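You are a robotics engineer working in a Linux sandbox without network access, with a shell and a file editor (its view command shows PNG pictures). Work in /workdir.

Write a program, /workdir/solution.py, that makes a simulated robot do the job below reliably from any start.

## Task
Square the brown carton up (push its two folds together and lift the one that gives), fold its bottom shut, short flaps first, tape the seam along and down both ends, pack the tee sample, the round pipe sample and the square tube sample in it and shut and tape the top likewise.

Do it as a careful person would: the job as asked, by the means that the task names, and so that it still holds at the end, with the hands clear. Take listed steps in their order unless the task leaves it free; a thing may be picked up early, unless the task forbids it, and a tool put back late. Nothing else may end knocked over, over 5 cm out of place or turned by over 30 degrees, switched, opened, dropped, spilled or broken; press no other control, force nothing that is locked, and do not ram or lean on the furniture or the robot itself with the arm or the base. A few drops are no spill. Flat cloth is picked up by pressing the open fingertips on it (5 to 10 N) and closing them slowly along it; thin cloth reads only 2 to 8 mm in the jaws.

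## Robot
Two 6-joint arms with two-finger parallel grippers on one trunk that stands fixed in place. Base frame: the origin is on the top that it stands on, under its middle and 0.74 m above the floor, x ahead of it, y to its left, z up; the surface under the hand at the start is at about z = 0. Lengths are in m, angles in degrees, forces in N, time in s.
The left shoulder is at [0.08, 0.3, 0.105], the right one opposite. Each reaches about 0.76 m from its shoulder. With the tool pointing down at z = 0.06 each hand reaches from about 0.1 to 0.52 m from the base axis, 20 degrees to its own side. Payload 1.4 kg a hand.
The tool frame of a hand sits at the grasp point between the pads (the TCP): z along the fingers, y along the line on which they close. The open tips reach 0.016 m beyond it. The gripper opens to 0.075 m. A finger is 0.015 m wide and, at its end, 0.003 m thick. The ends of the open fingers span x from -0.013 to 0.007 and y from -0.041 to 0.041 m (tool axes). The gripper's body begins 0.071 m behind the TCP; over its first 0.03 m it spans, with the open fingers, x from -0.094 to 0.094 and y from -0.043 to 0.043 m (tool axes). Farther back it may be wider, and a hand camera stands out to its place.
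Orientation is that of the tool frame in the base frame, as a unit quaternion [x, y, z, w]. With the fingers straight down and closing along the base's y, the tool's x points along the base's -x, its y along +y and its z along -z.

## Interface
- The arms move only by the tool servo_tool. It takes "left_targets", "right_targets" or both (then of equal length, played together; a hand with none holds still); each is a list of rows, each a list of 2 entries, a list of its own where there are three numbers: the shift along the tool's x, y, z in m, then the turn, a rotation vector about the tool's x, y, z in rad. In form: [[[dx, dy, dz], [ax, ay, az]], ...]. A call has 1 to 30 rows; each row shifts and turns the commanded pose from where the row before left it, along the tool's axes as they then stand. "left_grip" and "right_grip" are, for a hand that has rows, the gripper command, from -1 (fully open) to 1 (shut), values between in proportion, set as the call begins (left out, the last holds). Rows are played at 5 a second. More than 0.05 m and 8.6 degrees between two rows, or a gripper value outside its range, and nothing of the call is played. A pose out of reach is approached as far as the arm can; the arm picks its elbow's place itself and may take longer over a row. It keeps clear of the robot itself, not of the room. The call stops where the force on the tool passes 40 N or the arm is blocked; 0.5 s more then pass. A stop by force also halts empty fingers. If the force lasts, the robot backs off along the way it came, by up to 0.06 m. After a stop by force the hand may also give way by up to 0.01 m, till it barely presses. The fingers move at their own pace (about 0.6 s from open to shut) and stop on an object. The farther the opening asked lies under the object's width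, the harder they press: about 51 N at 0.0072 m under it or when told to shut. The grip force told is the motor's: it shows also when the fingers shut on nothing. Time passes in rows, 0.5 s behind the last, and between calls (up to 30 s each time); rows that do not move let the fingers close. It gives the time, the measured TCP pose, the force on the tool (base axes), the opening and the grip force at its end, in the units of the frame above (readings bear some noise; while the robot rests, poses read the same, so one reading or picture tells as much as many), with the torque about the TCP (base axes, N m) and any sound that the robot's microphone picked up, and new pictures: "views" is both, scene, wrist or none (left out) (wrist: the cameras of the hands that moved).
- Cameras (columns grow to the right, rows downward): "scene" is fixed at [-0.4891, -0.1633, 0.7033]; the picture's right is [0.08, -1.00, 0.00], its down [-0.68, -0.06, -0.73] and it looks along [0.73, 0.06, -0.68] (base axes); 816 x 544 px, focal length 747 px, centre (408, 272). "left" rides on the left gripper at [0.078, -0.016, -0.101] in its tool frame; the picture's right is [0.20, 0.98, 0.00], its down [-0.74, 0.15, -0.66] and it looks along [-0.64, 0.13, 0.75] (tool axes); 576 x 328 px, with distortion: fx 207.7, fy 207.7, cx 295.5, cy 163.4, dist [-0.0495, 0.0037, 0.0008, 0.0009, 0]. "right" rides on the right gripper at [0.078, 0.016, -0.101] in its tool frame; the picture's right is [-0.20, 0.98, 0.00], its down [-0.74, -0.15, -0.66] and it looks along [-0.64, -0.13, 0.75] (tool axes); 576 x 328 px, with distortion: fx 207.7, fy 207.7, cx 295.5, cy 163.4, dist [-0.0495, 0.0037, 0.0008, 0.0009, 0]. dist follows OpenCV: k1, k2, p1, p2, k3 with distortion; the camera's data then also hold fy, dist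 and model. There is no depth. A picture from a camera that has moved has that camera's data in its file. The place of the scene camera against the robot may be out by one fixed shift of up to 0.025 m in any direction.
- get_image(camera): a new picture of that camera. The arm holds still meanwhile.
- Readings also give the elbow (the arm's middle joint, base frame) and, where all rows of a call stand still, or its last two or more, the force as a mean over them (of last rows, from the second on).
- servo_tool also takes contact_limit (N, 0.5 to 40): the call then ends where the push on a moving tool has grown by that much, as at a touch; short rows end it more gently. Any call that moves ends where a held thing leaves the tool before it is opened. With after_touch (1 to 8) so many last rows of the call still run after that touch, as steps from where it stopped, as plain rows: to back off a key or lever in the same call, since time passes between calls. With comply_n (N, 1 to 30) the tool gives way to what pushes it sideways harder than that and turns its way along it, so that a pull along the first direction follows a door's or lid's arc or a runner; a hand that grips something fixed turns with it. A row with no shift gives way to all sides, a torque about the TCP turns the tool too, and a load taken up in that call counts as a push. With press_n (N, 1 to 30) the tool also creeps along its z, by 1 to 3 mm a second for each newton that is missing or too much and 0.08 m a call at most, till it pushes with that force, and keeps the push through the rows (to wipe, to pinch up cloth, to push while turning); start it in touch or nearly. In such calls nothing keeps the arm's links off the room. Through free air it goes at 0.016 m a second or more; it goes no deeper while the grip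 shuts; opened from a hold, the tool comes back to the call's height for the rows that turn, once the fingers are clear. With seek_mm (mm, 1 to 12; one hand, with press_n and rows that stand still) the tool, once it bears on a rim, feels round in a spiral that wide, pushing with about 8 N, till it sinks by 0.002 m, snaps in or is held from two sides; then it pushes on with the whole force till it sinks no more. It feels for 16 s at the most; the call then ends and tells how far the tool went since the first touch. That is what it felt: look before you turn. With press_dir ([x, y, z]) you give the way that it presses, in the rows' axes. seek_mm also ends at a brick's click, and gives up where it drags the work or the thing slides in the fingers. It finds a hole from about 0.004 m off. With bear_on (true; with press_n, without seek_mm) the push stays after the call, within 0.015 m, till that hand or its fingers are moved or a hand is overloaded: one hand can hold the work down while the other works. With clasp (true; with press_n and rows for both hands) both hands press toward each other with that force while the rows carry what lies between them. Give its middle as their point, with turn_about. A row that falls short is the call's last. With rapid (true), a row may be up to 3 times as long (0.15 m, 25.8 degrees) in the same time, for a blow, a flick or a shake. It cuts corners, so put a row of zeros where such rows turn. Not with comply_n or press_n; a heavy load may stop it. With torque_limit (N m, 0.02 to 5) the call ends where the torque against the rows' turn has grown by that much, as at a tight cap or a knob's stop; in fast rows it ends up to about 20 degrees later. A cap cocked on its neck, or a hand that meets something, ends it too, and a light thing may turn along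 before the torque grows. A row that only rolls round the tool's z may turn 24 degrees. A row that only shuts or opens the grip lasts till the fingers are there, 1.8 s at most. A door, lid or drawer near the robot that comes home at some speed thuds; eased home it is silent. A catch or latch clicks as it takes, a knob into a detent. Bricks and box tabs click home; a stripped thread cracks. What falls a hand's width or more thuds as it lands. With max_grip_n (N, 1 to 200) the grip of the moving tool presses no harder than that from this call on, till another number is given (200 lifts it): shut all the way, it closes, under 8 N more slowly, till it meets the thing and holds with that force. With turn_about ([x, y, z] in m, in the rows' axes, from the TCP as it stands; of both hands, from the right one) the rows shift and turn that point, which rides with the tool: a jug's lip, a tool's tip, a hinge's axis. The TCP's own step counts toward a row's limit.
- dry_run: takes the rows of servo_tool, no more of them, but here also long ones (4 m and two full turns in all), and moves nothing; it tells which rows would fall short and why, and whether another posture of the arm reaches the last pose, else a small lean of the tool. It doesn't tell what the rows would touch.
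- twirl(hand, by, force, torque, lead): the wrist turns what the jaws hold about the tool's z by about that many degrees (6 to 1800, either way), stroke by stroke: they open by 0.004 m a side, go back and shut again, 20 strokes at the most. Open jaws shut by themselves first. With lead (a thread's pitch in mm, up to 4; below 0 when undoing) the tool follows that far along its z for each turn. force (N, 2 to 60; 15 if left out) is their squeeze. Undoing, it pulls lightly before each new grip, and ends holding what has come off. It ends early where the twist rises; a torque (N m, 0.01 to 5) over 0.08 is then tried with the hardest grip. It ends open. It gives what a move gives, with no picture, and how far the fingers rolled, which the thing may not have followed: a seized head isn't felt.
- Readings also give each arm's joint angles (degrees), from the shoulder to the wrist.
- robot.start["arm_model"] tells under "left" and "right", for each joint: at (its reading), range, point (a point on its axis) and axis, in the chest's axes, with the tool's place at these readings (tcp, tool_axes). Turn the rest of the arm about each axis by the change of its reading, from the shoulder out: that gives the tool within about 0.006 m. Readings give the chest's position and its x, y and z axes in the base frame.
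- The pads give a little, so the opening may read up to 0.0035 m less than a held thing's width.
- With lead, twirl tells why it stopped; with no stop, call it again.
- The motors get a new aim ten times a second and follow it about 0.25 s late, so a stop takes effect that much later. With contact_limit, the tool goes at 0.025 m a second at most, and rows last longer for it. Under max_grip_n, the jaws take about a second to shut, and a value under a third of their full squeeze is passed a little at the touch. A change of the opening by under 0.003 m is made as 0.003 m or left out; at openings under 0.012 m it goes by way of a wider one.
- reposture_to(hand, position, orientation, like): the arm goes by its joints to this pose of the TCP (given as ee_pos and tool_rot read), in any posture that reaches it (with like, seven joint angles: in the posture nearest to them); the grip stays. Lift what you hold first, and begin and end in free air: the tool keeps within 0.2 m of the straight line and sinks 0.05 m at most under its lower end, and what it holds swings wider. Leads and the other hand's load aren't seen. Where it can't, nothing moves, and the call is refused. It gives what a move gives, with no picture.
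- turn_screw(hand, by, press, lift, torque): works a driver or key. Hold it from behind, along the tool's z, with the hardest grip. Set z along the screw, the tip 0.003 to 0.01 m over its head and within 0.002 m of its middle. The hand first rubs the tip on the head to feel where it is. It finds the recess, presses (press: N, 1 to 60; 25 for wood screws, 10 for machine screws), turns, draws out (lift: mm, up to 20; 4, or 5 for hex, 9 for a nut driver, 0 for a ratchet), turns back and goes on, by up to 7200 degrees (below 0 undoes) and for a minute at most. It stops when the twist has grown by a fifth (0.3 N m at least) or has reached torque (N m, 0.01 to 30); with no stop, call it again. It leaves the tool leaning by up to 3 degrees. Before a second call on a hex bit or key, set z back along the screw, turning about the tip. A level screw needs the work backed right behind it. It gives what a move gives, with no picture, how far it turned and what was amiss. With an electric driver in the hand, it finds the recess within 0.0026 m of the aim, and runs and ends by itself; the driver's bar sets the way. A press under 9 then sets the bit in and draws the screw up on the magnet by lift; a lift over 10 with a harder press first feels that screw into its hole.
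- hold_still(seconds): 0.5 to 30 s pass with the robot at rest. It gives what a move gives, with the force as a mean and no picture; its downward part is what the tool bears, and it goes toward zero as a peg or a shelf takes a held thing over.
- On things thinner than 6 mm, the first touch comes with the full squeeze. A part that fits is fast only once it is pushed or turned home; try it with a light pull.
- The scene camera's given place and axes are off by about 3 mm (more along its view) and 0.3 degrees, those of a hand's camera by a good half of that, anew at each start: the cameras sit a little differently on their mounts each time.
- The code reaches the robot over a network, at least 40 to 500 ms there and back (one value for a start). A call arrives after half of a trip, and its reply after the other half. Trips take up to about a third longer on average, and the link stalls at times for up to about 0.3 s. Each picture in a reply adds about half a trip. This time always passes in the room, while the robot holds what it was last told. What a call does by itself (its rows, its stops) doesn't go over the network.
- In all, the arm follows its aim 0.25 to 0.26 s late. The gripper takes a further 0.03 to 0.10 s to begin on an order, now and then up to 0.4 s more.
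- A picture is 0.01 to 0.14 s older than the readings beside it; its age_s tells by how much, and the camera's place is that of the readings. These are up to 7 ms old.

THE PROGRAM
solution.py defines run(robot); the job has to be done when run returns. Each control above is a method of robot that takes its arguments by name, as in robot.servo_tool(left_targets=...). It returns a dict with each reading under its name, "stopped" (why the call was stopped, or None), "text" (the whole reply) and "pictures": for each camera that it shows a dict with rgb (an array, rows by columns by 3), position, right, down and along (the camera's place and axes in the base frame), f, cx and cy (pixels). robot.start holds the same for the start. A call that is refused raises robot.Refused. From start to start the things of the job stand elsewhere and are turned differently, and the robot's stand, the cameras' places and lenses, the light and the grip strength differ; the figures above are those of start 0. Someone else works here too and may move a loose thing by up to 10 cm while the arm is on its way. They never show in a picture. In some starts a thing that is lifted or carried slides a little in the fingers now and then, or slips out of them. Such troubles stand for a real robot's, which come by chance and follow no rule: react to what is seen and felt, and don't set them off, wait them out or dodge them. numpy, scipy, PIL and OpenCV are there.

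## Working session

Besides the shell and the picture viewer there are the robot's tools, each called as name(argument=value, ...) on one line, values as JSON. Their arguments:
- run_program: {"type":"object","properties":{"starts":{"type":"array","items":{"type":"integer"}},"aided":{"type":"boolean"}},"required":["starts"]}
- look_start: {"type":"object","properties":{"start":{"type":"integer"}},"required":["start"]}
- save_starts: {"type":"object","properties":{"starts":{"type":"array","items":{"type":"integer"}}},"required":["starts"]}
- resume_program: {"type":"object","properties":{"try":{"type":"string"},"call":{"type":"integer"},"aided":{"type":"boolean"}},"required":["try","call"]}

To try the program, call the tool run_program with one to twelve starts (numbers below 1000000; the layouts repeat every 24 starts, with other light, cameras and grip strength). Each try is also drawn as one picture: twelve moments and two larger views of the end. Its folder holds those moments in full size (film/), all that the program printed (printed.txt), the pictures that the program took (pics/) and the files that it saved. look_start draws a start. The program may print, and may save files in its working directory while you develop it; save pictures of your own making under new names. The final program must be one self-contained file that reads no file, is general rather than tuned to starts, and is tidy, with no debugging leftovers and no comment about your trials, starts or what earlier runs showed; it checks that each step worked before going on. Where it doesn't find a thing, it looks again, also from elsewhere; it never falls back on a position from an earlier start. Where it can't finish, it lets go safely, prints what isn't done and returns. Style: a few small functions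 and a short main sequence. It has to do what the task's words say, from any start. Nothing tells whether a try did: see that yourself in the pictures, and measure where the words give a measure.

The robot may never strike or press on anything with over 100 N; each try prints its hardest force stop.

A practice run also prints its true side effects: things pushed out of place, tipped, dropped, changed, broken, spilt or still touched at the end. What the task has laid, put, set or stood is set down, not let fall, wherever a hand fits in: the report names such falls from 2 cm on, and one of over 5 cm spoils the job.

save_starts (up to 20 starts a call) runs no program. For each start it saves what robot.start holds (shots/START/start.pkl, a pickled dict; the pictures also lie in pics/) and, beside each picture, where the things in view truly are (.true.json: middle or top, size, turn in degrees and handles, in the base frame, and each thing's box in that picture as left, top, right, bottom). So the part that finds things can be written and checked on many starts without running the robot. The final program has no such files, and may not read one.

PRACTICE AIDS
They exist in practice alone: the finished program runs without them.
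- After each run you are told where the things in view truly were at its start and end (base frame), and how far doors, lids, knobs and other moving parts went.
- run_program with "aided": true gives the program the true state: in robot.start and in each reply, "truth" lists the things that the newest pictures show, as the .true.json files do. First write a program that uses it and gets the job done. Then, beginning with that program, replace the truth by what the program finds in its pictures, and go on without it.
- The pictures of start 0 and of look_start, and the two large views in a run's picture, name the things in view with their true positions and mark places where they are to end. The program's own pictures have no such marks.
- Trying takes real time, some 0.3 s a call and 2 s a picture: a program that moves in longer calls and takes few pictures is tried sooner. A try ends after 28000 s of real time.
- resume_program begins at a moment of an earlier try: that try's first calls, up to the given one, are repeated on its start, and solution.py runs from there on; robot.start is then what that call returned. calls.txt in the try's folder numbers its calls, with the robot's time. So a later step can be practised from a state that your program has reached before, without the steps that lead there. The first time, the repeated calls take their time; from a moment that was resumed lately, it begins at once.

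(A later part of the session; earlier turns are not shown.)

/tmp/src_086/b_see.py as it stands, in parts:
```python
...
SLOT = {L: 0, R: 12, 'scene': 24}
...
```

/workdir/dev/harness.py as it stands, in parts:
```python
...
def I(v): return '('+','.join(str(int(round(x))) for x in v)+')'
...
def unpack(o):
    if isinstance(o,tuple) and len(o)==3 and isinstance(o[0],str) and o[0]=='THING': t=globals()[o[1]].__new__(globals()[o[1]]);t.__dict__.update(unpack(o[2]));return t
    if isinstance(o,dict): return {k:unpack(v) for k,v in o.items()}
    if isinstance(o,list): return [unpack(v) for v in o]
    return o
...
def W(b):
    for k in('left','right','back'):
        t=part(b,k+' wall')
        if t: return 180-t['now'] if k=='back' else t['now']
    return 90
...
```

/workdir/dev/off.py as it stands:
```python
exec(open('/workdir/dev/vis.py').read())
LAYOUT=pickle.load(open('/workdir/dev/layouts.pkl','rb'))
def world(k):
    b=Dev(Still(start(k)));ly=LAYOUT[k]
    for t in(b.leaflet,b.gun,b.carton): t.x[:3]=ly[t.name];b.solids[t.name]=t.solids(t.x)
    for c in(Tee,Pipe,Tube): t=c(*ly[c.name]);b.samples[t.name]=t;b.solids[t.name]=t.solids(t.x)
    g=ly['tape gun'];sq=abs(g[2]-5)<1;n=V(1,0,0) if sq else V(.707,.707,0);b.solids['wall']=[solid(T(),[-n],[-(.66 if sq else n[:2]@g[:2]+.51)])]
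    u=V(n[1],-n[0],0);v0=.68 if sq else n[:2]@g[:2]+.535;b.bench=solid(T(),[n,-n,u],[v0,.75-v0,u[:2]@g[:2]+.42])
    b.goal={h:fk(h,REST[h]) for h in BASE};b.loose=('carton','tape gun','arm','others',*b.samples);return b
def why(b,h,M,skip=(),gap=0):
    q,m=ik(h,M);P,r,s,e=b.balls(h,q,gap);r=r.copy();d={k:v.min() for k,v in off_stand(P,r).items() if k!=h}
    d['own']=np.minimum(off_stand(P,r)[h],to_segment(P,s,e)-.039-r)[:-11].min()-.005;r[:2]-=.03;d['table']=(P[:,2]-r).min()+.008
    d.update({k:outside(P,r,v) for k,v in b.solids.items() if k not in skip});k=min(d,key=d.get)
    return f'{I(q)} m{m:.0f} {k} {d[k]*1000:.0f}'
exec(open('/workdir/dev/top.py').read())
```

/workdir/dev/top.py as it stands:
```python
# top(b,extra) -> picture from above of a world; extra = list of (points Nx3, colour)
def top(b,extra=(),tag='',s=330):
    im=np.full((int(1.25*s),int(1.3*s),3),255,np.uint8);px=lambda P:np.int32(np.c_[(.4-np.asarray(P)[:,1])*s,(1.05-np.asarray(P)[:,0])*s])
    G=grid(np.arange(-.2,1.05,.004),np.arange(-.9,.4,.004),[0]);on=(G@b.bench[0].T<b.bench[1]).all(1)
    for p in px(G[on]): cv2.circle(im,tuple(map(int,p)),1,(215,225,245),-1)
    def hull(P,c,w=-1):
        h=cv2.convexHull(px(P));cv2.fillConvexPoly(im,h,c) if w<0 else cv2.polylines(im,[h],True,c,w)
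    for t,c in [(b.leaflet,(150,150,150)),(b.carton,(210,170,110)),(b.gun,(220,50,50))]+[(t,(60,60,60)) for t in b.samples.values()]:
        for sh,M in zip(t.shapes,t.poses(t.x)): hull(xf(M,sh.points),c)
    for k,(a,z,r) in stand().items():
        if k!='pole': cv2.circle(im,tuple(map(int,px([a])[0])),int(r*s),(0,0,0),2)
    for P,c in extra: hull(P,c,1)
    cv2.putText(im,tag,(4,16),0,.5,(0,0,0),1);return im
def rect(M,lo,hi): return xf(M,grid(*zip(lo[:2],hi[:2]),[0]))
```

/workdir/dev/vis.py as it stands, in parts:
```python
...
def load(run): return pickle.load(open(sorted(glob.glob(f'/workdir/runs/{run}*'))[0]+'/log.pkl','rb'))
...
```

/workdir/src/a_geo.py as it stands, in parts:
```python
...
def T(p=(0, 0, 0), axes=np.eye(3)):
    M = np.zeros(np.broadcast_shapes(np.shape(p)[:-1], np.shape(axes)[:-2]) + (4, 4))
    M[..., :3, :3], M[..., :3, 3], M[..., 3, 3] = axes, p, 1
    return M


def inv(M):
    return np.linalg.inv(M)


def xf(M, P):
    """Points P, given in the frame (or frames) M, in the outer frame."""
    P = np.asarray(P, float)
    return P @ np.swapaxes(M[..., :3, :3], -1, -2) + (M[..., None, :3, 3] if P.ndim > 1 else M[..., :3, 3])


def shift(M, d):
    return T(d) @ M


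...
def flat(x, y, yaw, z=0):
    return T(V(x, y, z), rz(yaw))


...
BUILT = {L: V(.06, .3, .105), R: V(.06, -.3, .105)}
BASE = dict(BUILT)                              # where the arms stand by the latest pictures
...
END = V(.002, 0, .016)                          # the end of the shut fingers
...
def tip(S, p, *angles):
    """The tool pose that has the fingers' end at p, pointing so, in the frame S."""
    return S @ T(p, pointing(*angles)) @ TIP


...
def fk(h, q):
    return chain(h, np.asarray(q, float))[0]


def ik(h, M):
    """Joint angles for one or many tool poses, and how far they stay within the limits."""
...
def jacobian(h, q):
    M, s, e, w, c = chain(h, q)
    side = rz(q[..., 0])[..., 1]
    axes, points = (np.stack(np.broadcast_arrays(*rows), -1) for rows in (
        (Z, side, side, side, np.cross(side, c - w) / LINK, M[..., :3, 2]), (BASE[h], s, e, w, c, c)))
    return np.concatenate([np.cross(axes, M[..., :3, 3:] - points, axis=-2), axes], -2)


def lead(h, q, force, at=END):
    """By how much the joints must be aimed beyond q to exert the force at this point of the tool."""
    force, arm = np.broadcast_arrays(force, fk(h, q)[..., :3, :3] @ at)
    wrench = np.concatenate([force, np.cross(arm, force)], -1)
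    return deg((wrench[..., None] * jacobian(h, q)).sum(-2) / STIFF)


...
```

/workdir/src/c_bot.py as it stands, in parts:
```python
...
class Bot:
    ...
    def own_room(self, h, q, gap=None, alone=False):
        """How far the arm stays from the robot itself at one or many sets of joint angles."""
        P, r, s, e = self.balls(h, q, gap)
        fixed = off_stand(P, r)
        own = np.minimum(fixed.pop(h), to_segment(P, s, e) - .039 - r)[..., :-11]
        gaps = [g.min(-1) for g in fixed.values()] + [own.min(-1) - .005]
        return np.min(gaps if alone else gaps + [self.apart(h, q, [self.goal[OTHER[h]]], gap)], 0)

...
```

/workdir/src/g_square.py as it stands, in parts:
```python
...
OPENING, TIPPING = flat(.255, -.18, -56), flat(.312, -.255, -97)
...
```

```bash
cd /workdir && for s in 6 9; do echo "## $s"; awk '/== s9/{f=1} /== s10/{f=0} f' runs/086_start$s/printed.txt | grep -v "^#way\|pin |\|#pins" | cut -c1-175 | head -32; done
```

```text
## 6
== s9 @900 t1357 W87.4 B90/90/90/90 T1/-0/-2/1 C(323,-178,52)(-65,0,90)
#stop left (0,12,0) 0.017
#907 find carton 3v 0.89 (322,-179,-65,87,1,-1,0,2)  err (-1,-1)(0,-1)
#stop left (0,12,0) 0.017
#930 held |r p(345,-234,85) e(2,0,-3) a(0,0,0) F(0,0,6) g0 |l p(265,-62,88) e(-2,-1,-1) a(0,0,-1) F(1,0,-4) g60 W87.4 B90/90/90/90 T1/121/-1/0 C(321,-180,52)(-67,0,90)
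#935 find carton 3v 0.88 (320,-182,-67,87,69,-1,-1,1) g0 err (-1,-2)(0,0)
#941 find carton 3v 0.89 (320,-183,-67,87,69,-1,0,0)  err (-1,-3)(0,0)
#953 find carton 3v 0.91 (325,-190,-64,87,69,-1,0,0)  err (-1,-3)(0,0)
#958 find carton 3v 0.87 (326,-190,-64,87,69,-1,0,0)  err (-1,-3)(0,0)
#971 find carton 3v 0.87 (327,-192,-64,87,69,-2,0,0)  err (-1,-3)(0,0)
#976 find carton 3v 0.88 (327,-192,-64,87,69,-1,0,0)  err (-1,-2)(0,0)
#989 find carton 3v 0.87 (328,-194,-64,87,69,-2,0,0)  err (-2,-3)(0,0)
#stop right (136,24,29) 0.015
#995 find carton 3v 0.86 (327,-193,-64,87,69,-1,0,1)  err (-2,-3)(0,-1)
#stop right (136,25,29) 0.014
#1019 held |l p(298,-130,105) e(-4,5,8) a(0,0,0) F(-4,8,0) g0 |r p(377,-310,94) e(2,0,2) a(0,0,0) F(-1,1,-1) g0 W87.4 T107/72/-1/0 C(329,-191,52)(-64,0,90)
#1024 find carton 3v 0.87 (328,-194,-64,87,70,-1,61,0) g0 err (-1,-3)(0,0)
#1030 find carton 3v 0.89 (328,-194,-64,87,70,-1,63,1)  err (-1,-3)(0,0)
#1043 find carton 3v 0.85 (329,-193,-63,87,70,-1,63,1)  err (-2,-3)(0,0)
#1048 find carton 3v 0.89 (330,-192,-63,87,70,-1,63,0)  err (-1,-3)(0,0)
#1061 find carton 3v 0.89 (329,-193,-62,87,70,-1,63,0)  err (-2,-3)(0,0)
#1066 find carton 3v 0.90 (330,-193,-63,87,70,-1,63,0)  err (-1,-3)(0,0)
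#1079 find carton 3v 0.88 (331,-193,-62,87,70,-1,63,0)  err (-2,-3)(0,0)
#stop left (0,3,0) -0.004
#1085 find carton 3v 0.84 (331,-192,-62,86,70,-2,63,1)  err (-1,-2)(0,-1)
#stop left (0,3,0) -0.004
#1119 held |r p(296,-123,63) e(3,-1,-3) a(-1,-1,0) F(1,-3,3) g0 |l p(275,-77,97) e(5,0,11) a(-1,-3,1) F(2,12,22) g60 W87.4 B?/90/90/? T157/72/-1/0 C(335,-193,52)(-63,0,90)
#1125 find carton 3v 0.86 (332,-195,-63,88,70,-4,94,1) g0 err (-3,-2)(0,0)
#1131 find carton 3v 0.89 (333,-196,-63,87,70,-2,94,0)  err (-2,-2)(0,0)
#1144 find carton 3v 0.89 (333,-192,-62,87,70,-1,94,0)  err (-2,-3)(0,0)
#1149 find carton 3v 0.88 (333,-192,-63,87,70,-1,94,0)  err (-1,-3)(0,0)
#1162 find carton 3v 0.87 (333,-192,-62,87,70,-1,94,0)  err (-2,-3)(0,0)
## 9
```

```bash
cd /workdir && cat > dev/pf.py <<'P'
exec(open('/workdir/dev/off.py').read())
for d in sorted(x for p in sys.argv[1].split(',') for x in glob.glob('/workdir/runs/'+p+'*')):
    lg=pickle.load(open(d+'/log.pkl','rb'));log=lg['log'];i=0
    while i<len(log):
        e=log[i]
        if e['push'][L] and abs(e['push'][L][0][0][2]+14)<1e-6 and not e['push'][R]:
            v=[v for v in lg['views'] if v[0]<=e['n']][-1];c=unpack(v[3]['carton']);C=c.pose;j=i
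            while j<len(log) and not log[j]['push'][R] and j<i+40: j+=1
            def tipc(e,h):
                BASE.update({k:BUILT[k]+e['fix'][SLOT[k]+6:][:3] for k in BASE});r=e['r'];M=T(r[h+'_ee_pos'],Rotation.from_quat(r[h+'_tool_rot']).as_matrix())
                return xf(inv(C)@fk(h,ik(h,shift(M,BASE[h]-BUILT[h]))[0]+e['fix'][SLOT[h]:][:6]),END)*1000
            def w(e):
                class B: _seen=e['seen']
                return W(B)
            if j<len(log) and log[j]['push'][R]:
                seq=[];last=None
                for e in log[j-1:j+40]:
                    if e['r']['time']!=last and len(seq)<18 and (e['push'][R] or not seq): seq.append(e);last=e['r']['time']
                zt=min(tipc(e,R)[2] for e in log[i:j])
                print(d[-7:].split('t')[-1],seq[0]['n'],f'h{xf(inv(C)@seq[0]["goal"][R],END)[2]*1000-zt:.0f} Lz{tipc(seq[0],L)[2]:.0f}',*['%d,%d:%.0f'%(*np.round(tipc(e,R)[::2]),w(e)) for e in seq[5:6]+seq[6:16:2]+seq[-1:]])
            i=j+25
        i+=1
P
python3 dev/pf.py 086,087 2>&1 | cut -c1-230
```

```text
11 155 h9 Lz-4 253,10:2 256,14:3 254,25:8 248,57:20 218,106:43 171,141:68 105,151:95
13 210 h9 Lz3 153,49:2 156,52:2 157,63:2 156,83:2 149,111:2 137,137:2 118,153:2
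13 281 h9 Lz-3 144,51:2 151,54:2 152,64:2 150,83:2 151,107:2 138,134:2 119,149:2
23 250 h9 Lz-3 249,10:2 254,14:3 253,25:8 245,61:22 216,109:45 169,143:68 106,153:95
3 234 h9 Lz-1 254,12:2 258,16:3 256,25:7 249,59:20 217,110:44 169,144:68 104,154:94
4 191 h9 Lz-4 248,9:2 250,13:3 247,27:9 237,63:24 216,102:41 169,139:66 103,153:93
5 106 h9 Lz4 256,9:2 258,14:2 255,30:2 252,58:2 244,103:2 222,158:2 183,211:2
5 159 h8 Lz-1 248,6:2 250,11:3 246,28:10 237,60:23 217,99:40 169,138:65 108,152:90
6 135 h9 Lz0 252,9:2 255,14:4 252,27:9 244,61:23 217,106:43 169,140:67 105,151:93
9 188 h9 Lz-3 129,61:2 136,64:2 132,70:2 132,87:2 149,99:2 138,126:2 90,146:2
9 259 h8 Lz-4 133,57:2 139,59:2 138,67:2 136,84:2 151,99:2 140,126:2 122,139:2
9 332 h9 Lz-4 250,8:2 252,14:3 249,28:9 241,58:22 219,99:40 172,137:65 104,150:93
0 125 h7 Lz1 249,4:2 252,9:2 249,23:2 248,52:2 239,96:2 219,152:2 185,209:2
0 176 h4 Lz-0 250,3:2 253,8:2 250,22:2 248,51:2 240,96:2 220,154:2 185,211:2
0 222 h8 Lz6 257,8:2 260,11:2 258,25:2 255,55:2 245,103:2 222,160:2 182,213:2
0 271 h5 Lz-0 249,3:2 253,8:2 252,18:2 250,46:2 240,96:2 220,152:2 187,208:2
0 345 h9 Lz4 225,18:2
0 387 h7 Lz-3 252,6:2 256,13:4 254,24:8 246,56:21 215,106:45 167,139:69 112,151:90
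1 182 h6 Lz-5 253,3:2 255,5:2 254,16:2 253,45:2 244,94:2 224,153:2 189,211:2
1 235 h4 Lz-5 251,1:2 254,5:2 253,16:2 252,45:2 243,94:2 223,153:2 187,212:2
1 290 h8 Lz-5 250,6:2 253,9:3 252,21:8 245,54:20 216,103:44 168,138:68 112,150:90
10 168 h6 Lz-4 252,7:2 253,9:2 251,27:2 249,52:2 244,95:2 224,158:2 187,217:2
10 217 h4 Lz-4 253,4:2 254,6:2 253,23:2 251,50:2 246,93:2 225,158:2 187,218:2
10 290 h7 Lz-4 249,5:2 251,12:2 249,25:2 246,50:2 240,94:2 221,153:2 185,212:2
10 338 h4 Lz-5 249,2:2 250,6:2 248,21:2 246,47:2 242,89:2 221,153:2 184,214:2
10 410 h8 Lz-5 251,7:2 255,13:4 253,28:10 243,63:24 220,103:42 172,139:67 117,152:90
13 168 h7 Lz-2 256,10:2 258,14:3 256,26:8 249,59:21 219,109:44 171,142:68 117,154:90
16 194 h7 Lz-3 253,5:2 255,8:2 253,18:7 245,53:21 218,99:42 172,134:66 114,148:90
19 139 h6 Lz-1 255,5:2 256,8:2 255,24:2 251,51:2 246,95:2 224,159:2 186,218:2
19 186 h4 Lz6 192,17:2 42,9:2 104,9:2
19 242 h8 Lz5 258,9:2 261,12:2 258,27:2 255,55:2 247,104:2 223,162:2 182,216:2
19 289 h5 Lz0 251,6:2 253,12:4 250,25:9 240,60:24 214,104:44 166,138:68 114,151:89
2 212 h7 Lz-1 255,6:2 257,8:2 255,23:8 245,58:23 217,106:45 170,139:69 116,151:90
3 264 h6 Lz5 58,9:2 112,9:2 112,9:2
3 322 h4 Lz-2 253,3:2 255,7:2 253,21:2 251,49:2 242,95:2 222,152:2 187,211:2
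3 370 h8 Lz-1 251,8:2 253,12:3 251,24:7 242,59:22 214,105:43 169,138:66 118,151:86
4 162 h7 Lz-3 251,7:2 253,11:3 250,27:10 242,58:22 220,102:42 172,139:66 113,153:90
6 160 h-5 Lz9 268,4:2 265,3:2 268,6:2 268,8:2
6 193 h7 Lz4 258,3:2 260,6:2 259,21:2 257,50:2 248,96:2 226,156:2 187,210:2
6 242 h4 Lz-1 250,1:2 252,4:2 251,17:2 248,47:2 242,91:2 223,148:2 189,206:2
6 289 h8 Lz-1 252,5:2 254,8:2 251,22:9 244,56:22 219,101:42 171,137:66 112,150:90
9 231 h7 Lz-4 250,5:2 251,7:2 249,22:9 239,58:24 216,99:42 172,134:65 114,148:89
```

```bash
cd /workdir && cat dev/hist.py; for a in "10 255" "6 135"; do set -- $a; echo "## $1"; grep -B5 "^TROUBLE #$2" runs/087_start$1/printed.txt | cut -c1-260; python3 dev/hist.py 087_start$1 $(($2-6)) $2 l | cut -c1-200; done
```

```text
# hist.py RUN a b [lr] : state per call, tips in the true carton frame
exec(open('/workdir/dev/vis.py').read())
lg=load(sys.argv[1])['log'];a,z=int(sys.argv[2]),int(sys.argv[3]);hs=[h for h in BASE if h[0] in (sys.argv[4] if len(sys.argv)>4 else 'lr')];last=None
for e in lg:
    if a<=e['n']<=z:
        b=Dev(Still(e['r']));b.fix=e['fix'];BASE.update({h:BUILT[h]+b.fix[SLOT[h]+6:][:3] for h in BASE});b._seen=e['seen'];M=cpose(b) if b._seen else None
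        if M is not None and M[2,1]<-.7: M=M@T(axes=rx(90))
        elif M is not None and M[2,1]>.7: M=M@T(axes=rx(-90))
        o=''.join(f" |{h[0]} {'t'+I(xf(inv(M)@b.pose(h),END)*1000) if M is not None else I(b.pose(h)[:3,3]*1000)} e{I((np.eye(3) if M is None else M[:3,:3].T)@(b.pose(h)-e['goal'][h])[:3,3]*1000)} F{I((np.eye(3) if M is None else M[:3,:3].T)@b.force(h))} g{b.gap(h)*1000:.0f}" for h in hs)
        s=carton_state(b).replace('T1/-0/?/0','')
        k=(e['r']['time'])
        if k!=last: print(e['n'],o,s)
        last=k
## 10
#191 find carton 3v 0.87 (255,-182,-60,1,0,1,-1,0) g3 err (-1,-7)(0,-1)
#196 find carton 3v 0.95 (254,-181,-59,2,1,1,-1,0)  err (-3,-5)(0,0)
#240 find carton 3v 0.91 (257,-188,-59,1,1,1,-1,0) g3 err (-1,-7)(0,-1)
#245 find carton 3v 0.94 (255,-186,-59,2,1,1,-1,0)  err (-3,-4)(0,0)
   >>#254 ['stopped in row 3 (left hand): the force on the tool passed its limit at 40 N (the readings are from after the stop); the commanded pose is now the measured one']
TROUBLE #255 stopped in row 3 (left hand): the force on the tool passed its limit at 40 N (the readings are from after the stop); the commanded pose is now the measured one ['square_up:1502', 'push_folds:1440', 'press:659', 'move:642', 'play:2370']
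249  |l t(-186,-5,9) e(3,-1,3) F(1,2,4) g0 W2.0 C(296,-246,6)(-59,0,0)
250  |l t(-186,-6,6) e(4,-1,4) F(1,1,4) g0 W2.0 C(296,-246,6)(-59,0,0)
251  |l t(-186,-6,2) e(3,-1,5) F(0,1,4) g0 W2.0 C(296,-246,6)(-59,0,0)
252  |l t(-187,-6,-2) e(3,-1,5) F(1,1,4) g0 W2.0 C(296,-246,6)(-59,0,0)
253  |l t(-186,-6,-1) e(5,-2,9) F(0,1,6) g0 W2.0 C(297,-247,6)(-59,0,0)
254  |l t(-190,-4,-6) e(-4,1,-5) F(-1,2,2) g0 W2.0 C(297,-247,6)(-59,0,0)
255  |l t(-190,-4,-6) e(0,0,0) F(0,1,1) g0 W2.0 C(297,-247,6)(-59,0,0)
## 6
   dry every row is in reach
#118 find carton 3v 0.92 (244,-182,-53,2,0,2,-1,-2)  err (-2,-2)(0,0)
#123 find carton 3v 0.90 (242,-183,-53,2,0,2,-1,-1)  err (-4,-3)(0,0)
   dry left hand would fall short: row 1, 2, 3 (row 1: the arm would meet the robot's body; short by 0.004 m and 1.0 degrees; no clear posture reaches the last pose from here; it does with the tool turned by
   >>#134 ['stopped in row 4 (left hand): the force on the tool passed its limit at 40 N (the readings are from after the stop); the commanded pose is now the measured one']
TROUBLE #135 stopped in row 4 (left hand): the force on the tool passed its limit at 40 N (the readings are from after the stop); the commanded pose is now the measured one ['square_up:1502', 'push_folds:1440', 'press:659', 'move:642', 'play:2370']
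129  |l t(-189,-6,3) e(2,0,2) F(0,0,5) g0 W2.0 C(290,-240,6)(-54,0,0)
130  |l t(-188,-6,2) e(4,0,4) F(-1,1,5) g0 W2.0 C(290,-241,6)(-54,0,0)
131  |l t(-188,-6,2) e(6,-2,8) F(0,1,5) g0 W2.0 C(291,-243,6)(-53,0,0)
134  |l t(-198,-2,1) e(0,-1,-1) F(-6,6,19) g10 W2.0 C(295,-251,6)(-52,0,0)
135  |l t(-200,-1,0) e(-2,1,-1) F(1,2,2) g0 W2.0 C(295,-251,6)(-52,0,0)
```

```bash
cd /workdir && for s in 0 13 16 3 9; do echo "## $s"; awk '/== s1 /{f=1} /== s2/{f=0} f' runs/087_start$s/printed.txt | grep -v "dry\|^#way" | tail -n 14 | head -11 | cut -c1-150; done
```

```text
## 0
#366 find carton 3v 0.94 (256,-184,-51,2,3,1,-1,-1)  err (0,-2)(0,0)
#410 find carton 3v 0.83 (257,-187,-51,41,3,1,1,0) g0 err (0,-2)(0,0)
#416 find carton 3v 0.83 (257,-186,-51,41,2,1,2,0)  err (-1,-1)(0,0)
! reach right (-14,20,68,92,-23,-51) -4.4 2 3
TROUBLE #445 the right hand cannot reach there ['square_up:1505', 'lean_over:1492', 'nudge:648', 'move:642', 'play:2370', 'play:619', 'aims:608']
! reach right (-6,7,73,97,-23,-42) -8.8 4 5
#451 find carton 3v 0.75 (274,-205,-50,82,2,1,2,-1) g4 err (0,-1)(0,0)
TROUBLE #455 the right hand cannot reach there ['square_up:1505', 'lean_over:1466', 'approach:1234', 'bring:1197', 'travel:782']
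#462 find carton 3v 0.82 (274,-204,-50,82,2,1,3,-1) g0 err (1,-1)(0,0)
TROUBLE #466 the right hand cannot reach there ['square_up:1505', 'lean_over:1466', 'approach:1234', 'bring:1197', 'travel:782']
ENOUGH
## 13
== s1 @116 t239 W2.0 C(209,-189,6)(-34,0,0)
#122 find carton 3v 0.93 (146,-145,-34,2,0,2,-1,0)  err (-1,3)(0,0)
#142 find carton 3v 0.92 (248,-181,-52,2,0,2,-1,-1)  err (0,2)(0,0)
#147 find carton 3v 0.89 (244,-182,-52,3,0,3,-2,0)  err (-3,1)(0,1)
#195 find carton 3v 0.85 (251,-186,-52,42,0,3,-1,0) g1 err (-1,1)(0,0)
#201 find carton 3v 0.82 (250,-185,-52,41,0,3,1,-1)  err (-2,2)(0,0)
! reach right (-14,19,70,91,-23,-50) -2.9 2 3
TROUBLE #230 the right hand cannot reach there ['square_up:1505', 'lean_over:1492', 'nudge:648', 'move:642', 'play:2370', 'play:619', 'aims:608']
! reach right (-6,6,73,97,-22,-42) -9.1 4 5
#236 find carton 3v 0.75 (252,-178,-54,94,0,3,2,-1) g4 err (4,1)(0,2)
## 16
! reach right (-19,14,76,89,-23,-47) -0.7 2 3
#252 find carton 3v 0.89 (264,-199,-62,84,0,1,1,2) g0 err (8,8)(0,0)
TROUBLE #253 the right hand cannot reach there ['square_up:1505', 'lean_over:1466', 'approach:1234', 'bring:1197', 'travel:782']
! reach right (-21,18,60,97,-22,-48) -9.4 4 5
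#259 find carton 3v 0.83 (263,-199,-62,84,1,1,2,1) g0 err (7,8)(0,1)
TROUBLE #263 the right hand cannot reach there ['square_up:1505', 'lean_over:1466', 'approach:1234', 'bring:1197', 'travel:782']
#270 find carton 3v 0.83 (262,-199,-62,84,1,1,2,1) g0 err (7,8)(0,1)
TROUBLE #274 the right hand cannot reach there ['square_up:1505', 'lean_over:1466', 'approach:1234', 'bring:1197', 'travel:782']
#281 find carton 3v 0.82 (262,-198,-62,83,2,1,2,1) g3 err (6,9)(0,-1)
TROUBLE #285 the right hand cannot reach there ['square_up:1505', 'lean_over:1466', 'approach:1234', 'bring:1197', 'travel:782']
ENOUGH
## 3
#240 find carton 3v 0.93 (245,-182,-53,2,0,1,0,0)  err (-2,-3)(0,0)
#245 find carton 3v 0.91 (243,-183,-53,2,1,1,-1,0)  err (-4,-4)(0,0)
#273 find carton 3v 0.93 (221,-145,-55,2,0,1,-1,0) g3 err (-4,-4)(0,0)
#278 find carton 3v 0.92 (223,-143,-55,1,0,1,-1,0)  err (-2,-3)(0,-1)
#296 find carton 3v 0.90 (256,-184,-55,2,0,2,-1,-1)  err (-2,-3)(0,0)
#301 find carton 3v 0.91 (255,-183,-55,2,1,2,-1,0)  err (-3,-2)(0,0)
#345 find carton 3v 0.91 (256,-187,-55,2,1,2,0,-1) g3 err (-3,-4)(0,0)
#350 find carton 3v 0.92 (255,-186,-55,2,1,2,-1,-1)  err (-4,-3)(0,0)
#393 find carton 3v 0.84 (255,-187,-54,37,0,2,-1,0) g0 err (-4,-4)(0,0)
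#399 find carton 3v 0.85 (254,-185,-54,36,0,2,0,0)  err (-5,-1)(1,-1)
! reach right (-15,18,70,91,-23,-49) -2.7 2 3
## 9
! room #331 left -0.011
TROUBLE #336 the arms would meet the robot ['square_up:1505', 'lean_over:1466', 'approach:1234', 'bring:1202', 'travel:782', 'set_out:799', 'play:2370
#343 find carton 3v 0.85 (133,-82,-46,50,0,2,1,1) g3 err (2,-3)(0,0)
! room #346 left -0.011
! room #352 left -0.011
TROUBLE #357 the arms would meet the robot ['square_up:1505', 'lean_over:1466', 'approach:1234', 'bring:1202', 'travel:782', 'set_out:799', 'play:2370
#364 find carton 3v 0.84 (133,-81,-46,50,0,2,1,1) g0 err (2,-3)(1,0)
! room #367 left -0.01
! room #373 left -0.01
TROUBLE #378 the arms would meet the robot ['square_up:1505', 'lean_over:1466', 'approach:1234', 'bring:1202', 'travel:782', 'set_out:799', 'play:2370
ENOUGH
```

```bash
cd /workdir && cat > /tmp/t.py <<'P'
exec(open('/workdir/dev/off.py').read())
b=world(0)
for C in (OPENING,flat(.243,-.183,-53),flat(.255,-.186,-59),flat(.265,-.175,-56)):
  for head,pitch in ((-18,52),(-26,52),(-18,58),(-12,58),(-22,60)):
    M=tip(C,(-.121,0,0),head,pitch,-90);q=ik(L,M)[0];ld=lead(L,q,C[:3,0]*22-20*Z);l2=lead(L,q,-14*Z)
    print(I(C[:2,3]*1000),head,pitch,why(b,L,M,list(b.solids)),I(ld),'room %.0f %.0f'%(b.own_room(L,q+ld,0,True)*1000,b.own_room(L,q+l2,0,True)*1000),'sv %.3f'%np.linalg.svd(jacobian(L,q)*np.r_[1,1,1,.2,.2,.2][:,None])[1][-1])
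P
python3 /tmp/t.py; for a in "0 425 446" "13 210 231"; do set -- $a; python3 dev/hist.py 087_start$1 $2 $3 r | cut -c1-200 | tail -n 14; done
```

```text
(255,-180) -18 52 (-62,8,136,-2,8,-80) m38 table 23 (2,4,-1,-9,-14,-1) room 82 7 sv 0.084
(255,-180) -26 52 (-59,11,133,1,14,-72) m42 table 23 (2,4,-1,-11,-15,-1) room 87 15 sv 0.083
(255,-180) -18 58 (-62,10,129,9,6,-80) m38 table 27 (2,4,-1,-13,-13,-2) room 99 14 sv 0.085
(255,-180) -12 58 (-64,9,131,8,2,-87) m31 table 27 (2,4,-1,-12,-12,-2) room 99 12 sv 0.086
(255,-180) -22 60 (-61,12,126,13,8,-75) m43 table 28 (2,4,-1,-15,-13,-2) room 106 19 sv 0.085
(243,-183) -18 52 (-66,7,137,-2,3,-86) m32 table 23 (2,4,-1,-7,-14,-1) room 72 -11 sv 0.084
(243,-183) -26 52 (-63,9,135,-1,10,-78) m40 table 23 (2,4,-1,-9,-16,-1) room 76 -4 sv 0.084
(243,-183) -18 58 (-66,9,131,8,2,-86) m32 table 27 (2,4,-1,-12,-14,-2) room 92 -1 sv 0.086
(243,-183) -12 58 (-68,8,132,8,-2,-93) m25 table 27 (2,4,-1,-11,-13,-2) room 93 -1 sv 0.086
(243,-183) -22 60 (-65,11,127,12,5,-82) m36 table 28 (2,4,-1,-14,-15,-2) room 98 4 sv 0.085
(255,-186) -18 52 (-60,10,134,0,10,-76) m41 table 23 (1,4,-1,-10,-13,-1) room 86 15 sv 0.083
(255,-186) -26 52 (-58,12,130,3,16,-68) m45 table 23 (1,4,-1,-12,-15,-1) room 92 24 sv 0.082
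(255,-186) -18 58 (-61,12,127,10,9,-76) m42 table 27 (1,4,-1,-14,-12,-2) room 103 21 sv 0.084
(255,-186) -12 58 (-62,10,129,9,5,-83) m35 table 27 (1,4,-1,-13,-11,-2) room 102 18 sv 0.085
(255,-186) -22 60 (-60,14,123,15,10,-72) m46 table 28 (1,4,-1,-16,-13,-2) room 109 27 sv 0.084
(265,-175) -18 52 (-59,8,136,-1,9,-78) m39 table 23 (2,4,-1,-9,-13,-1) room 88 16 sv 0.084
(265,-175) -26 52 (-57,11,132,1,15,-70) m43 table 23 (2,4,-1,-11,-15,-1) room 94 25 sv 0.083
(265,-175) -18 58 (-60,10,129,9,7,-78) m40 table 27 (2,4,-1,-14,-13,-2) room 105 23 sv 0.085
(265,-175) -12 58 (-62,9,131,8,3,-85) m33 table 27 (2,4,-1,-12,-11,-2) room 105 20 sv 0.086
(265,-175) -22 60 (-59,12,125,14,9,-74) m44 table 28 (2,4,-1,-16,-13,-2) room 112 28 sv 0.084
431  |r t(84,-4,73) e(17,-1,2) F(7,0,10) g75 W79.7 T7/-0/?/0 C(268,-196,78)(-50,0,0)
432  |r t(91,-4,68) e(37,0,-5) F(9,0,15) g75 W74.6 T5/-0/?/0 C(271,-200,76)(-50,0,0)
433  |r t(90,-4,68) e(37,0,-5) F(8,1,16) g75 W74.6 T5/-0/?/0 C(271,-200,76)(-50,0,0)
435  |r t(90,-4,68) e(37,0,-5) F(8,-2,15) g75 W74.6 T5/-0/?/0 C(271,-200,76)(-50,0,0)
437  |r t(91,-4,69) e(37,0,-5) F(7,-1,15) g75 W74.4 T5/-0/?/0 C(271,-200,76)(-50,0,0)
438  |r t(80,-4,70) e(34,0,2) F(6,-2,19) g75 W83.7 T5/-0/?/0 C(263,-190,78)(-50,0,0)
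439  |r t(60,-3,71) e(24,-1,13) F(2,-2,18) g75 W98.8 T5/-0/?/0 C(251,-175,78)(-50,0,0)
440  |r t(21,-4,60) e(1,-3,1) F(2,1,6) g75 W135.0 T4/-0/?/-1 C(241,-165,57)(-50,0,0)
441  |r t(19,1,57) e(8,2,13) F(4,-1,14) g75 W135.0 T4/-0/?/-1 C(241,-165,57)(-50,0,0)
442  |r t(19,2,57) e(8,2,13) F(3,-1,15) g75 W135.0 T4/-0/?/-1 C(241,-165,57)(-50,0,0)
443  |r t(19,2,57) e(8,2,13) F(3,-1,15) g75 W135.0 T4/-0/?/-1 C(241,-165,57)(-50,0,0)
444  |r t(79,1,79) e(1,4,6) F(-5,-3,0) g75 W86.5 T4/-0/?/-1 C(276,-207,79)(-50,0,0)
445  |r t(84,0,79) e(0,4,-2) F(-6,-4,-5) g75 W82.6 T4/-0/?/-1 C(280,-211,78)(-50,0,0)
446  |r t(83,-1,80) e(-1,2,-2) F(-7,-4,-6) g75 W82.6 T4/-0/?/-1 C(280,-211,78)(-50,0,0)
217  |r t(77,-6,67) e(3,-10,-4) F(11,2,12) g75 W88.4 T16/-0/?/0 C(252,-191,79)(-54,0,0)
218  |r t(75,-7,67) e(9,-11,-4) F(14,0,20) g75 W90.6 T19/-0/?/0 C(250,-190,79)(-54,0,0)
219  |r t(73,-7,67) e(3,-11,-4) F(5,1,18) g75 W93.4 T6/-0/?/0 C(248,-187,78)(-54,0,0)
221  |r t(73,-7,67) e(2,-11,-4) F(3,2,18) g75 W93.5 T6/-0/?/0 C(248,-187,78)(-54,0,0)
222  |r t(73,-7,67) e(2,-11,-4) F(3,1,18) g75 W93.8 T6/-0/?/0 C(248,-186,78)(-54,0,0)
223  |r t(64,-7,66) e(3,-11,-4) F(2,2,17) g75 W102.3 T6/-0/?/0 C(241,-177,77)(-54,0,0)
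224  |r t(52,-7,60) e(2,-10,-5) F(3,3,10) g75 W116.2 T6/-0/?/-0 C(231,-163,71)(-54,0,0)
225  |r t(41,-6,50) e(3,-8,-4) F(4,3,5) g75 W130.6 T5/-0/?/-1 C(222,-151,60)(-54,0,0)
226  |r t(39,-5,47) e(5,-7,3) F(6,3,9) g75 W135.0 T4/-0/?/-2 C(219,-146,56)(-54,0,0)
227  |r t(39,-6,47) e(4,-7,3) F(5,2,10) g75 W135.0 T4/-0/?/-2 C(219,-145,56)(-54,0,0)
228  |r t(39,-6,47) e(4,-7,3) F(5,1,10) g75 W135.0 T4/-0/?/-2 C(219,-145,56)(-54,0,0)
229  |r t(116,-3,74) e(0,-4,1) F(-5,-4,-5) g75 W92.8 T4/-0/?/-1 C(246,-175,79)(-54,0,0)
230  |r t(130,-1,83) e(2,-2,2) F(-6,-4,-5) g75 W92.8 T4/-0/?/-1 C(246,-175,79)(-54,0,0)
231  |r t(129,-3,83) e(1,-4,2) F(-5,-4,-5) g75 W92.8 T4/-0/?/-1 C(246,-175,79)(-54,0,0)
```

```bash
cd /workdir && awk '/== s1 /{f=1} /== s2/{f=0} f' runs/087_start9/printed.txt | grep -v "dry\|^#way" | head -14 | cut -c1-150;  python3 dev/hist.py 087_start9 268 312 lr | cut -c1-200 | tail -n 32; grep -B8 -A3 "^TROUBLE #26" runs/087_start9/printed.txt | cut -c1-330
```

```text
== s1 @174 t369 W2.0 C(163,-227,6)(-67,0,0)
#181 find carton 3v 0.93 (134,-161,-67,2,0,1,-1,0)  err (0,-3)(0,0)
#204 find carton 3v 0.93 (246,-180,-58,2,0,2,-1,0)  err (1,-3)(0,0)
#209 find carton 3v 0.94 (246,-180,-58,2,1,2,-2,0)  err (0,-3)(0,0)
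#254 find carton 3v 0.86 (248,-182,-60,39,0,2,0,2) g2 err (0,-5)(0,1)
#260 find carton 3v 0.88 (247,-180,-60,39,0,2,1,1)  err (0,-3)(0,0)
#291 find carton 3v 0.86 (265,-201,-59,83,0,2,2,1) g2 err (2,-2)(0,0)
#296 find carton 3v 0.83 (263,-202,-59,84,1,2,2,1)  err (1,-3)(0,1)
! reach right (-21,17,73,90,-23,-49) -1.6 2 3
#325 find carton 3v 0.83 (133,-82,-46,50,0,2,2,1) g2 err (1,-3)(0,0)
! room #325 left -0.011
! room #331 left -0.011
TROUBLE #336 the arms would meet the robot ['square_up:1505', 'lean_over:1466', 'approach:1234', 'bring:1202', 'travel:782', 'set_out:799', 'play:2370
#343 find carton 3v 0.85 (133,-82,-46,50,0,2,1,1) g3 err (2,-3)(0,0)
275  |l t(-129,-1,-81) e(0,2,-1) F(-2,1,11) g0 |r t(87,-2,72) e(22,1,0) F(7,1,13) g75 W79.3 T6/-0/?/0 C(257,-192,78)(-60,0,0)
276  |l t(-133,-1,-78) e(0,2,-1) F(-3,0,9) g0 |r t(91,-2,68) e(37,1,-5) F(9,0,19) g75 W76.1 T2/-0/?/0 C(259,-195,77)(-60,0,0)
277  |l t(-152,-2,-56) e(1,1,1) F(4,0,0) g0 |r t(91,-2,68) e(37,1,-5) F(9,0,19) g75 W76.1 T2/-0/?/0 C(259,-195,77)(-60,0,0)
278  |l t(-175,-10,-41) e(1,0,-1) F(6,2,1) g0 |r t(91,-2,68) e(37,1,-5) F(8,0,19) g75 W76.1 T2/-0/?/0 C(259,-195,77)(-60,0,0)
279  |l t(-274,19,253) e(1,0,3) F(1,2,-2) g0 |r t(91,-2,68) e(36,1,-5) F(7,-1,17) g75 W76.1  C(259,-194,77)(-60,0,0)
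280  |l t(-263,19,252) e(0,0,3) F(2,2,-1) g0 |r t(81,-2,70) e(36,1,2) F(5,-1,20) g74 W84.6  C(253,-185,78)(-60,0,0)
281  |l t(-242,19,253) e(0,0,3) F(2,2,-2) g0 |r t(61,-2,69) e(23,0,11) F(0,-1,20) g74 W101.1  C(243,-166,77)(-60,0,0)
282  |l t(-226,20,274) e(0,0,4) F(2,2,-2) g0 |r t(24,-9,59) e(0,-6,1) F(2,1,6) g74 W134.9  C(235,-153,57)(-60,0,0)
283  |l t(-227,21,274) e(0,0,4) F(2,1,-1) g0 |r t(22,0,56) e(9,1,13) F(4,-1,17) g74 W135.0  C(235,-154,57)(-60,0,0)
284  |l t(-227,20,274) e(0,0,4) F(1,1,-1) g0 |r t(22,0,56) e(9,2,13) F(3,-1,17) g74 W135.0  C(235,-154,57)(-60,0,0)
285  |l t(-227,21,275) e(0,0,4) F(1,1,-1) g0 |r t(22,0,56) e(9,2,12) F(3,-1,17) g74 W135.0  C(235,-154,57)(-60,0,0)
286  |l t(-285,21,252) e(0,0,4) F(0,1,0) g0 |r t(80,-1,78) e(2,3,5) F(-5,-3,-1) g74 W87.1  C(264,-203,79)(-60,0,0)
287  |l t(-289,20,253) e(0,0,4) F(2,1,-1) g0 |r t(87,-3,78) e(2,1,-3) F(-5,-3,-6) g74 W83.4  C(267,-207,78)(-60,0,0)
288  |l t(-289,20,254) e(0,0,5) F(1,0,-2) g0 |r t(173,-3,74) e(3,3,-7) F(-7,-4,-6) g74 W83.4  C(267,-207,78)(-60,0,0)
292  |l t(-135,1,-49) e(-4,1,-1) F(0,0,4) g0 |r t(173,-3,74) e(2,2,-7) F(-6,-3,-5) g74 W83.4 T1/-0/0/0 C(267,-207,78)(-60,0,0)
293  |l t(-135,1,-49) e(-4,1,-1) F(0,-1,3) g0 |r t(107,6,103) e(3,4,-3) F(6,3,4) g74 W83.4 T1/-0/0/0 C(267,-207,78)(-60,0,0)
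297  |l t(-129,0,-66) e(-3,1,0) F(1,0,4) g0 |r t(105,6,103) e(2,4,-3) F(3,4,2) g74 W82.5  C(267,-208,78)(-60,0,0)
298  |l t(-130,1,-71) e(-2,1,-1) F(-1,0,4) g0 |r t(102,6,104) e(2,4,-3) F(4,2,3) g74 W80.4  C(269,-210,77)(-60,0,0)
299  |l t(-131,0,-73) e(-2,1,0) F(0,0,5) g0 |r t(100,6,104) e(2,4,-3) F(4,2,2) g74 W78.9  C(270,-212,77)(-60,0,0)
300  |l t(-132,0,-77) e(-1,1,0) F(-1,1,5) g0 |r t(97,6,104) e(2,4,-3) F(4,2,3) g74 W77.4  C(271,-214,77)(-60,0,0)
301  |l t(-132,-1,-77) e(-2,0,3) F(-4,1,7) g0 |r t(96,6,104) e(2,4,-3) F(4,3,3) g74 W77.0  C(271,-215,77)(-60,0,0)
302  |l t(-132,-2,-77) e(-2,-1,7) F(-3,0,8) g0 |r t(95,7,104) e(2,4,-3) F(4,3,3) g74 W77.0  C(271,-216,77)(-60,0,0)
303  |l t(-132,1,-78) e(0,2,-1) F(-1,1,10) g0 |r t(94,7,105) e(2,4,-3) F(4,2,2) g74 W77.0  C(271,-216,77)(-60,0,0)
304  |l t(-132,1,-78) e(0,2,-1) F(-2,1,10) g0 |r t(88,-2,81) e(1,-2,4) F(6,1,9) g74 W76.7  C(272,-217,77)(-60,0,0)
305  |l t(-134,0,-78) e(0,2,-1) F(-1,1,9) g0 |r t(90,-1,79) e(5,-2,2) F(6,-2,11) g74 W75.1  C(273,-218,76)(-60,0,0)
306  |l t(-135,0,-78) e(0,2,-1) F(-1,1,9) g0 |r t(90,-2,79) e(5,-2,2) F(2,-5,8) g74 W74.8  C(273,-218,76)(-60,0,0)
307  |l t(-135,0,-78) e(0,2,-1) F(-1,2,10) g0 |r t(89,-1,79) e(4,-1,2) F(2,-6,9) g75 W74.8  C(273,-218,76)(-60,0,0)
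308  |l t(-123,0,-80) e(0,2,-1) F(-2,0,10) g0 |r t(77,-2,81) e(4,-1,6) F(8,0,13) g75 W84.6 T12/-0/?/0 C(268,-208,78)(-60,0,0)
309  |l t(-128,0,-79) e(0,2,-1) F(-3,0,9) g0 |r t(82,-2,77) e(13,-1,5) F(5,0,18) g74 W80.6 T6/-0/?/0 C(270,-212,77)(-60,0,0)
310  |l t(-141,-1,-76) e(0,2,-1) F(-2,1,10) g0 |r t(94,-2,68) e(46,-1,-8) F(8,-2,18) g75 W69.7  C(277,-224,74)(-60,0,0)
311  |l t(-160,-2,-50) e(1,1,4) F(6,1,-1) g0 |r t(94,-2,68) e(46,0,-8) F(8,-1,17) g75 W69.5  C(277,-224,74)(-60,0,0)
312  |l t(-191,-11,-56) e(0,0,-2) F(7,2,0) g0 |r t(94,-2,67) e(46,0,-8) F(9,-2,18) g75 W69.4  C(277,-224,74)(-60,0,0)
#3 find leaflet 3v 0.42 (395,48,-34)  err (-27,14)(1)
#12 find carton 6v 0.92 (138,-156,-67,2,0,1,-1,0)  err (4,2)(0,0)
#12 find leaflet 6v 0.57 (422,33,-34)  err (0,0)(0)
   >>#19 ['right hand out of reach, approached as far as the arm can: row 21 (row 21: the arm would meet the other arm; short by 0.012 m and 6.0 degrees)']
   >>#22 ['right hand out of reach, approached as far as the arm can: row 2 (row 2: the arm would meet the other arm; short by 0.009 m and 3.0 degrees)']
   >>#25 ['right hand out of reach, approached as far as the arm can: row 3 (row 3: the arm would meet the other arm; short by 0.012 m and 4.0 degrees)']
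TROUBLE #26 a hand fell short of its pose ['survey:1165', 'glance:1058', 'peer:820', 'travel:784', 'set_out:799', 'play:2370']
   >>#27 ['left hand out of reach, approached as far as the arm can: row 1 (row 1: the arm would meet the other arm; short by 0.008 m and 0.0 degrees)']
#34 find leaflet 3v 0.40 (426,38,-34)  err (4,5)(0)
#41 find carton 6v 0.85 (139,-157,-67,2,0,1,-1,-1)  err (5,1)(0,0)
```

```bash
cd /workdir && awk '/== leaflet @55/{f=1} f' runs/087_start20/printed.txt | grep -v "dry\|^#way\|^TROUB" | cut -c1-150 | head -50
```

```text
== leaflet @55 t112 W2.0 C(164,-189,6)(-43,0,0)
#61 find tee sample 3v 0.66 (624,-242,-65)  err (2,3)(0)
#grasp tee sample (-1,6,111,0) 0.012
#70 grip |r p(627,-243,29) e(2,1,4) a(0,-1,0) F(14,6,2) g5 W2.0 C(164,-189,6)(-43,0,0)
#spot tee sample (488,-561,-110) 0.012
#81 set |r p(484,-565,25) e(-1,-1,1) a(0,0,0) F(-14,5,-2) g5 W2.0 C(164,-189,6)(-43,0,0)
#86 find tee sample 3v 0.86 (483,-566,-111)  err (3,0)(-1)
#91 NOT FOUND round pipe sample 3v
#94 NOT FOUND round pipe sample 3v
#98 find round pipe sample 5v 0.51 (741,-399,82)  err (2,1)(-69)
#grasp round pipe sample (0,-3,40,-4) 0.011
#109 grip |r p(750,-400,32) e(9,-1,6) a(0,-2,0) F(4,-1,3) g47 W2.0 C(164,-189,6)(-43,0,0)
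#spot round pipe sample (379,-604,65) 0.013
#120 set |r p(380,-605,30) e(1,0,2) a(0,0,0) F(2,-3,2) g47 W2.0 C(164,-189,6)(-43,0,0)
#125 find round pipe sample 3v 0.77 (380,-608,70)  err (1,-1)(-63)
#130 find tape gun 3v 0.79 (402,-411,50)  err (1,-1)(0)
#grasp tape gun (0,0,80,0) 0.012
#138 grip |r p(374,-469,23) e(-1,0,0) a(0,0,0) F(-1,2,-1) g22 W2.0 C(164,-189,6)(-43,0,0)
#hold 0.51 (-2,-1,1,2,-1,5)
#rake square tube sample (0,18,10,160) 0.033
#144 hover |r p(816,-336,296) e(-2,1,1) a(1,0,0) F(-22,-1,-5) g22 W2.0 C(164,-189,6)(-43,0,0)
   >>#145 ['stopped in row 7 (right hand): the arm was blocked; the commanded pose is now the measured one']
#spot tape gun (402,-411,50) 0.024
   >>#150 ['stopped in row 3 (right hand): the arm was blocked; the commanded pose is now the measured one']
#154 find carton 3v 0.74 (108,-139,-43,3,0,1,0,0) g2 err (-1,-1)(0,1)
== leaflet @157 t287 W2.0 C(164,-189,6)(-43,0,0)
   >>#158 ['stopped in row 5 (right hand): the arm was blocked; the commanded pose is now the measured one']
#spot tape gun (402,-411,50) 0.024
#173 set |r p(375,-474,25) e(0,0,1) a(0,0,0) F(-6,3,0) g22 W2.0 C(164,-189,6)(-43,0,0)
#179 find carton 3v 0.91 (108,-139,-43,2,0,2,0,0) g0 err (0,-1)(0,0)
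== leaflet @182 t336 W2.0 C(164,-189,6)(-43,0,0)
#187 find tape gun 3v 0.84 (401,-414,50)  err (1,-1)(0)
#grasp tape gun (0,0,80,0) 0.012
#196 grip |r p(375,-474,23) e(0,-1,0) a(0,0,0) F(-4,4,0) g22 W2.0 C(164,-189,6)(-43,0,0)
#hold 0.72 (0,-1,1,1,-1,5)
#rake square tube sample (0,18,10,160) 0.033
#202 hover |r p(814,-334,298) e(-2,1,3) a(0,0,0) F(-16,0,-4) g22 W2.0 C(164,-189,6)(-43,0,0)
   >>#204 ['stopped in row 2 (right hand): the arm was blocked; the commanded pose is now the measured one']
#spot tape gun (401,-414,50) 0.023
   >>#209 ['stopped in row 3 (right hand): the arm was blocked; the commanded pose is now the measured one']
#213 find carton 3v 0.91 (108,-139,-43,2,0,2,0,0) g0 err (0,-1)(0,0)
== leaflet @216 t393 W2.0 C(164,-189,6)(-43,0,0)
   >>#217 ['stopped in row 5 (right hand): the arm was blocked; the commanded pose is now the measured one']
ENOUGH
== end @218 t405 W2.0 C(164,-189,6)(-43,0,0)

                                                                                                                                                      
```

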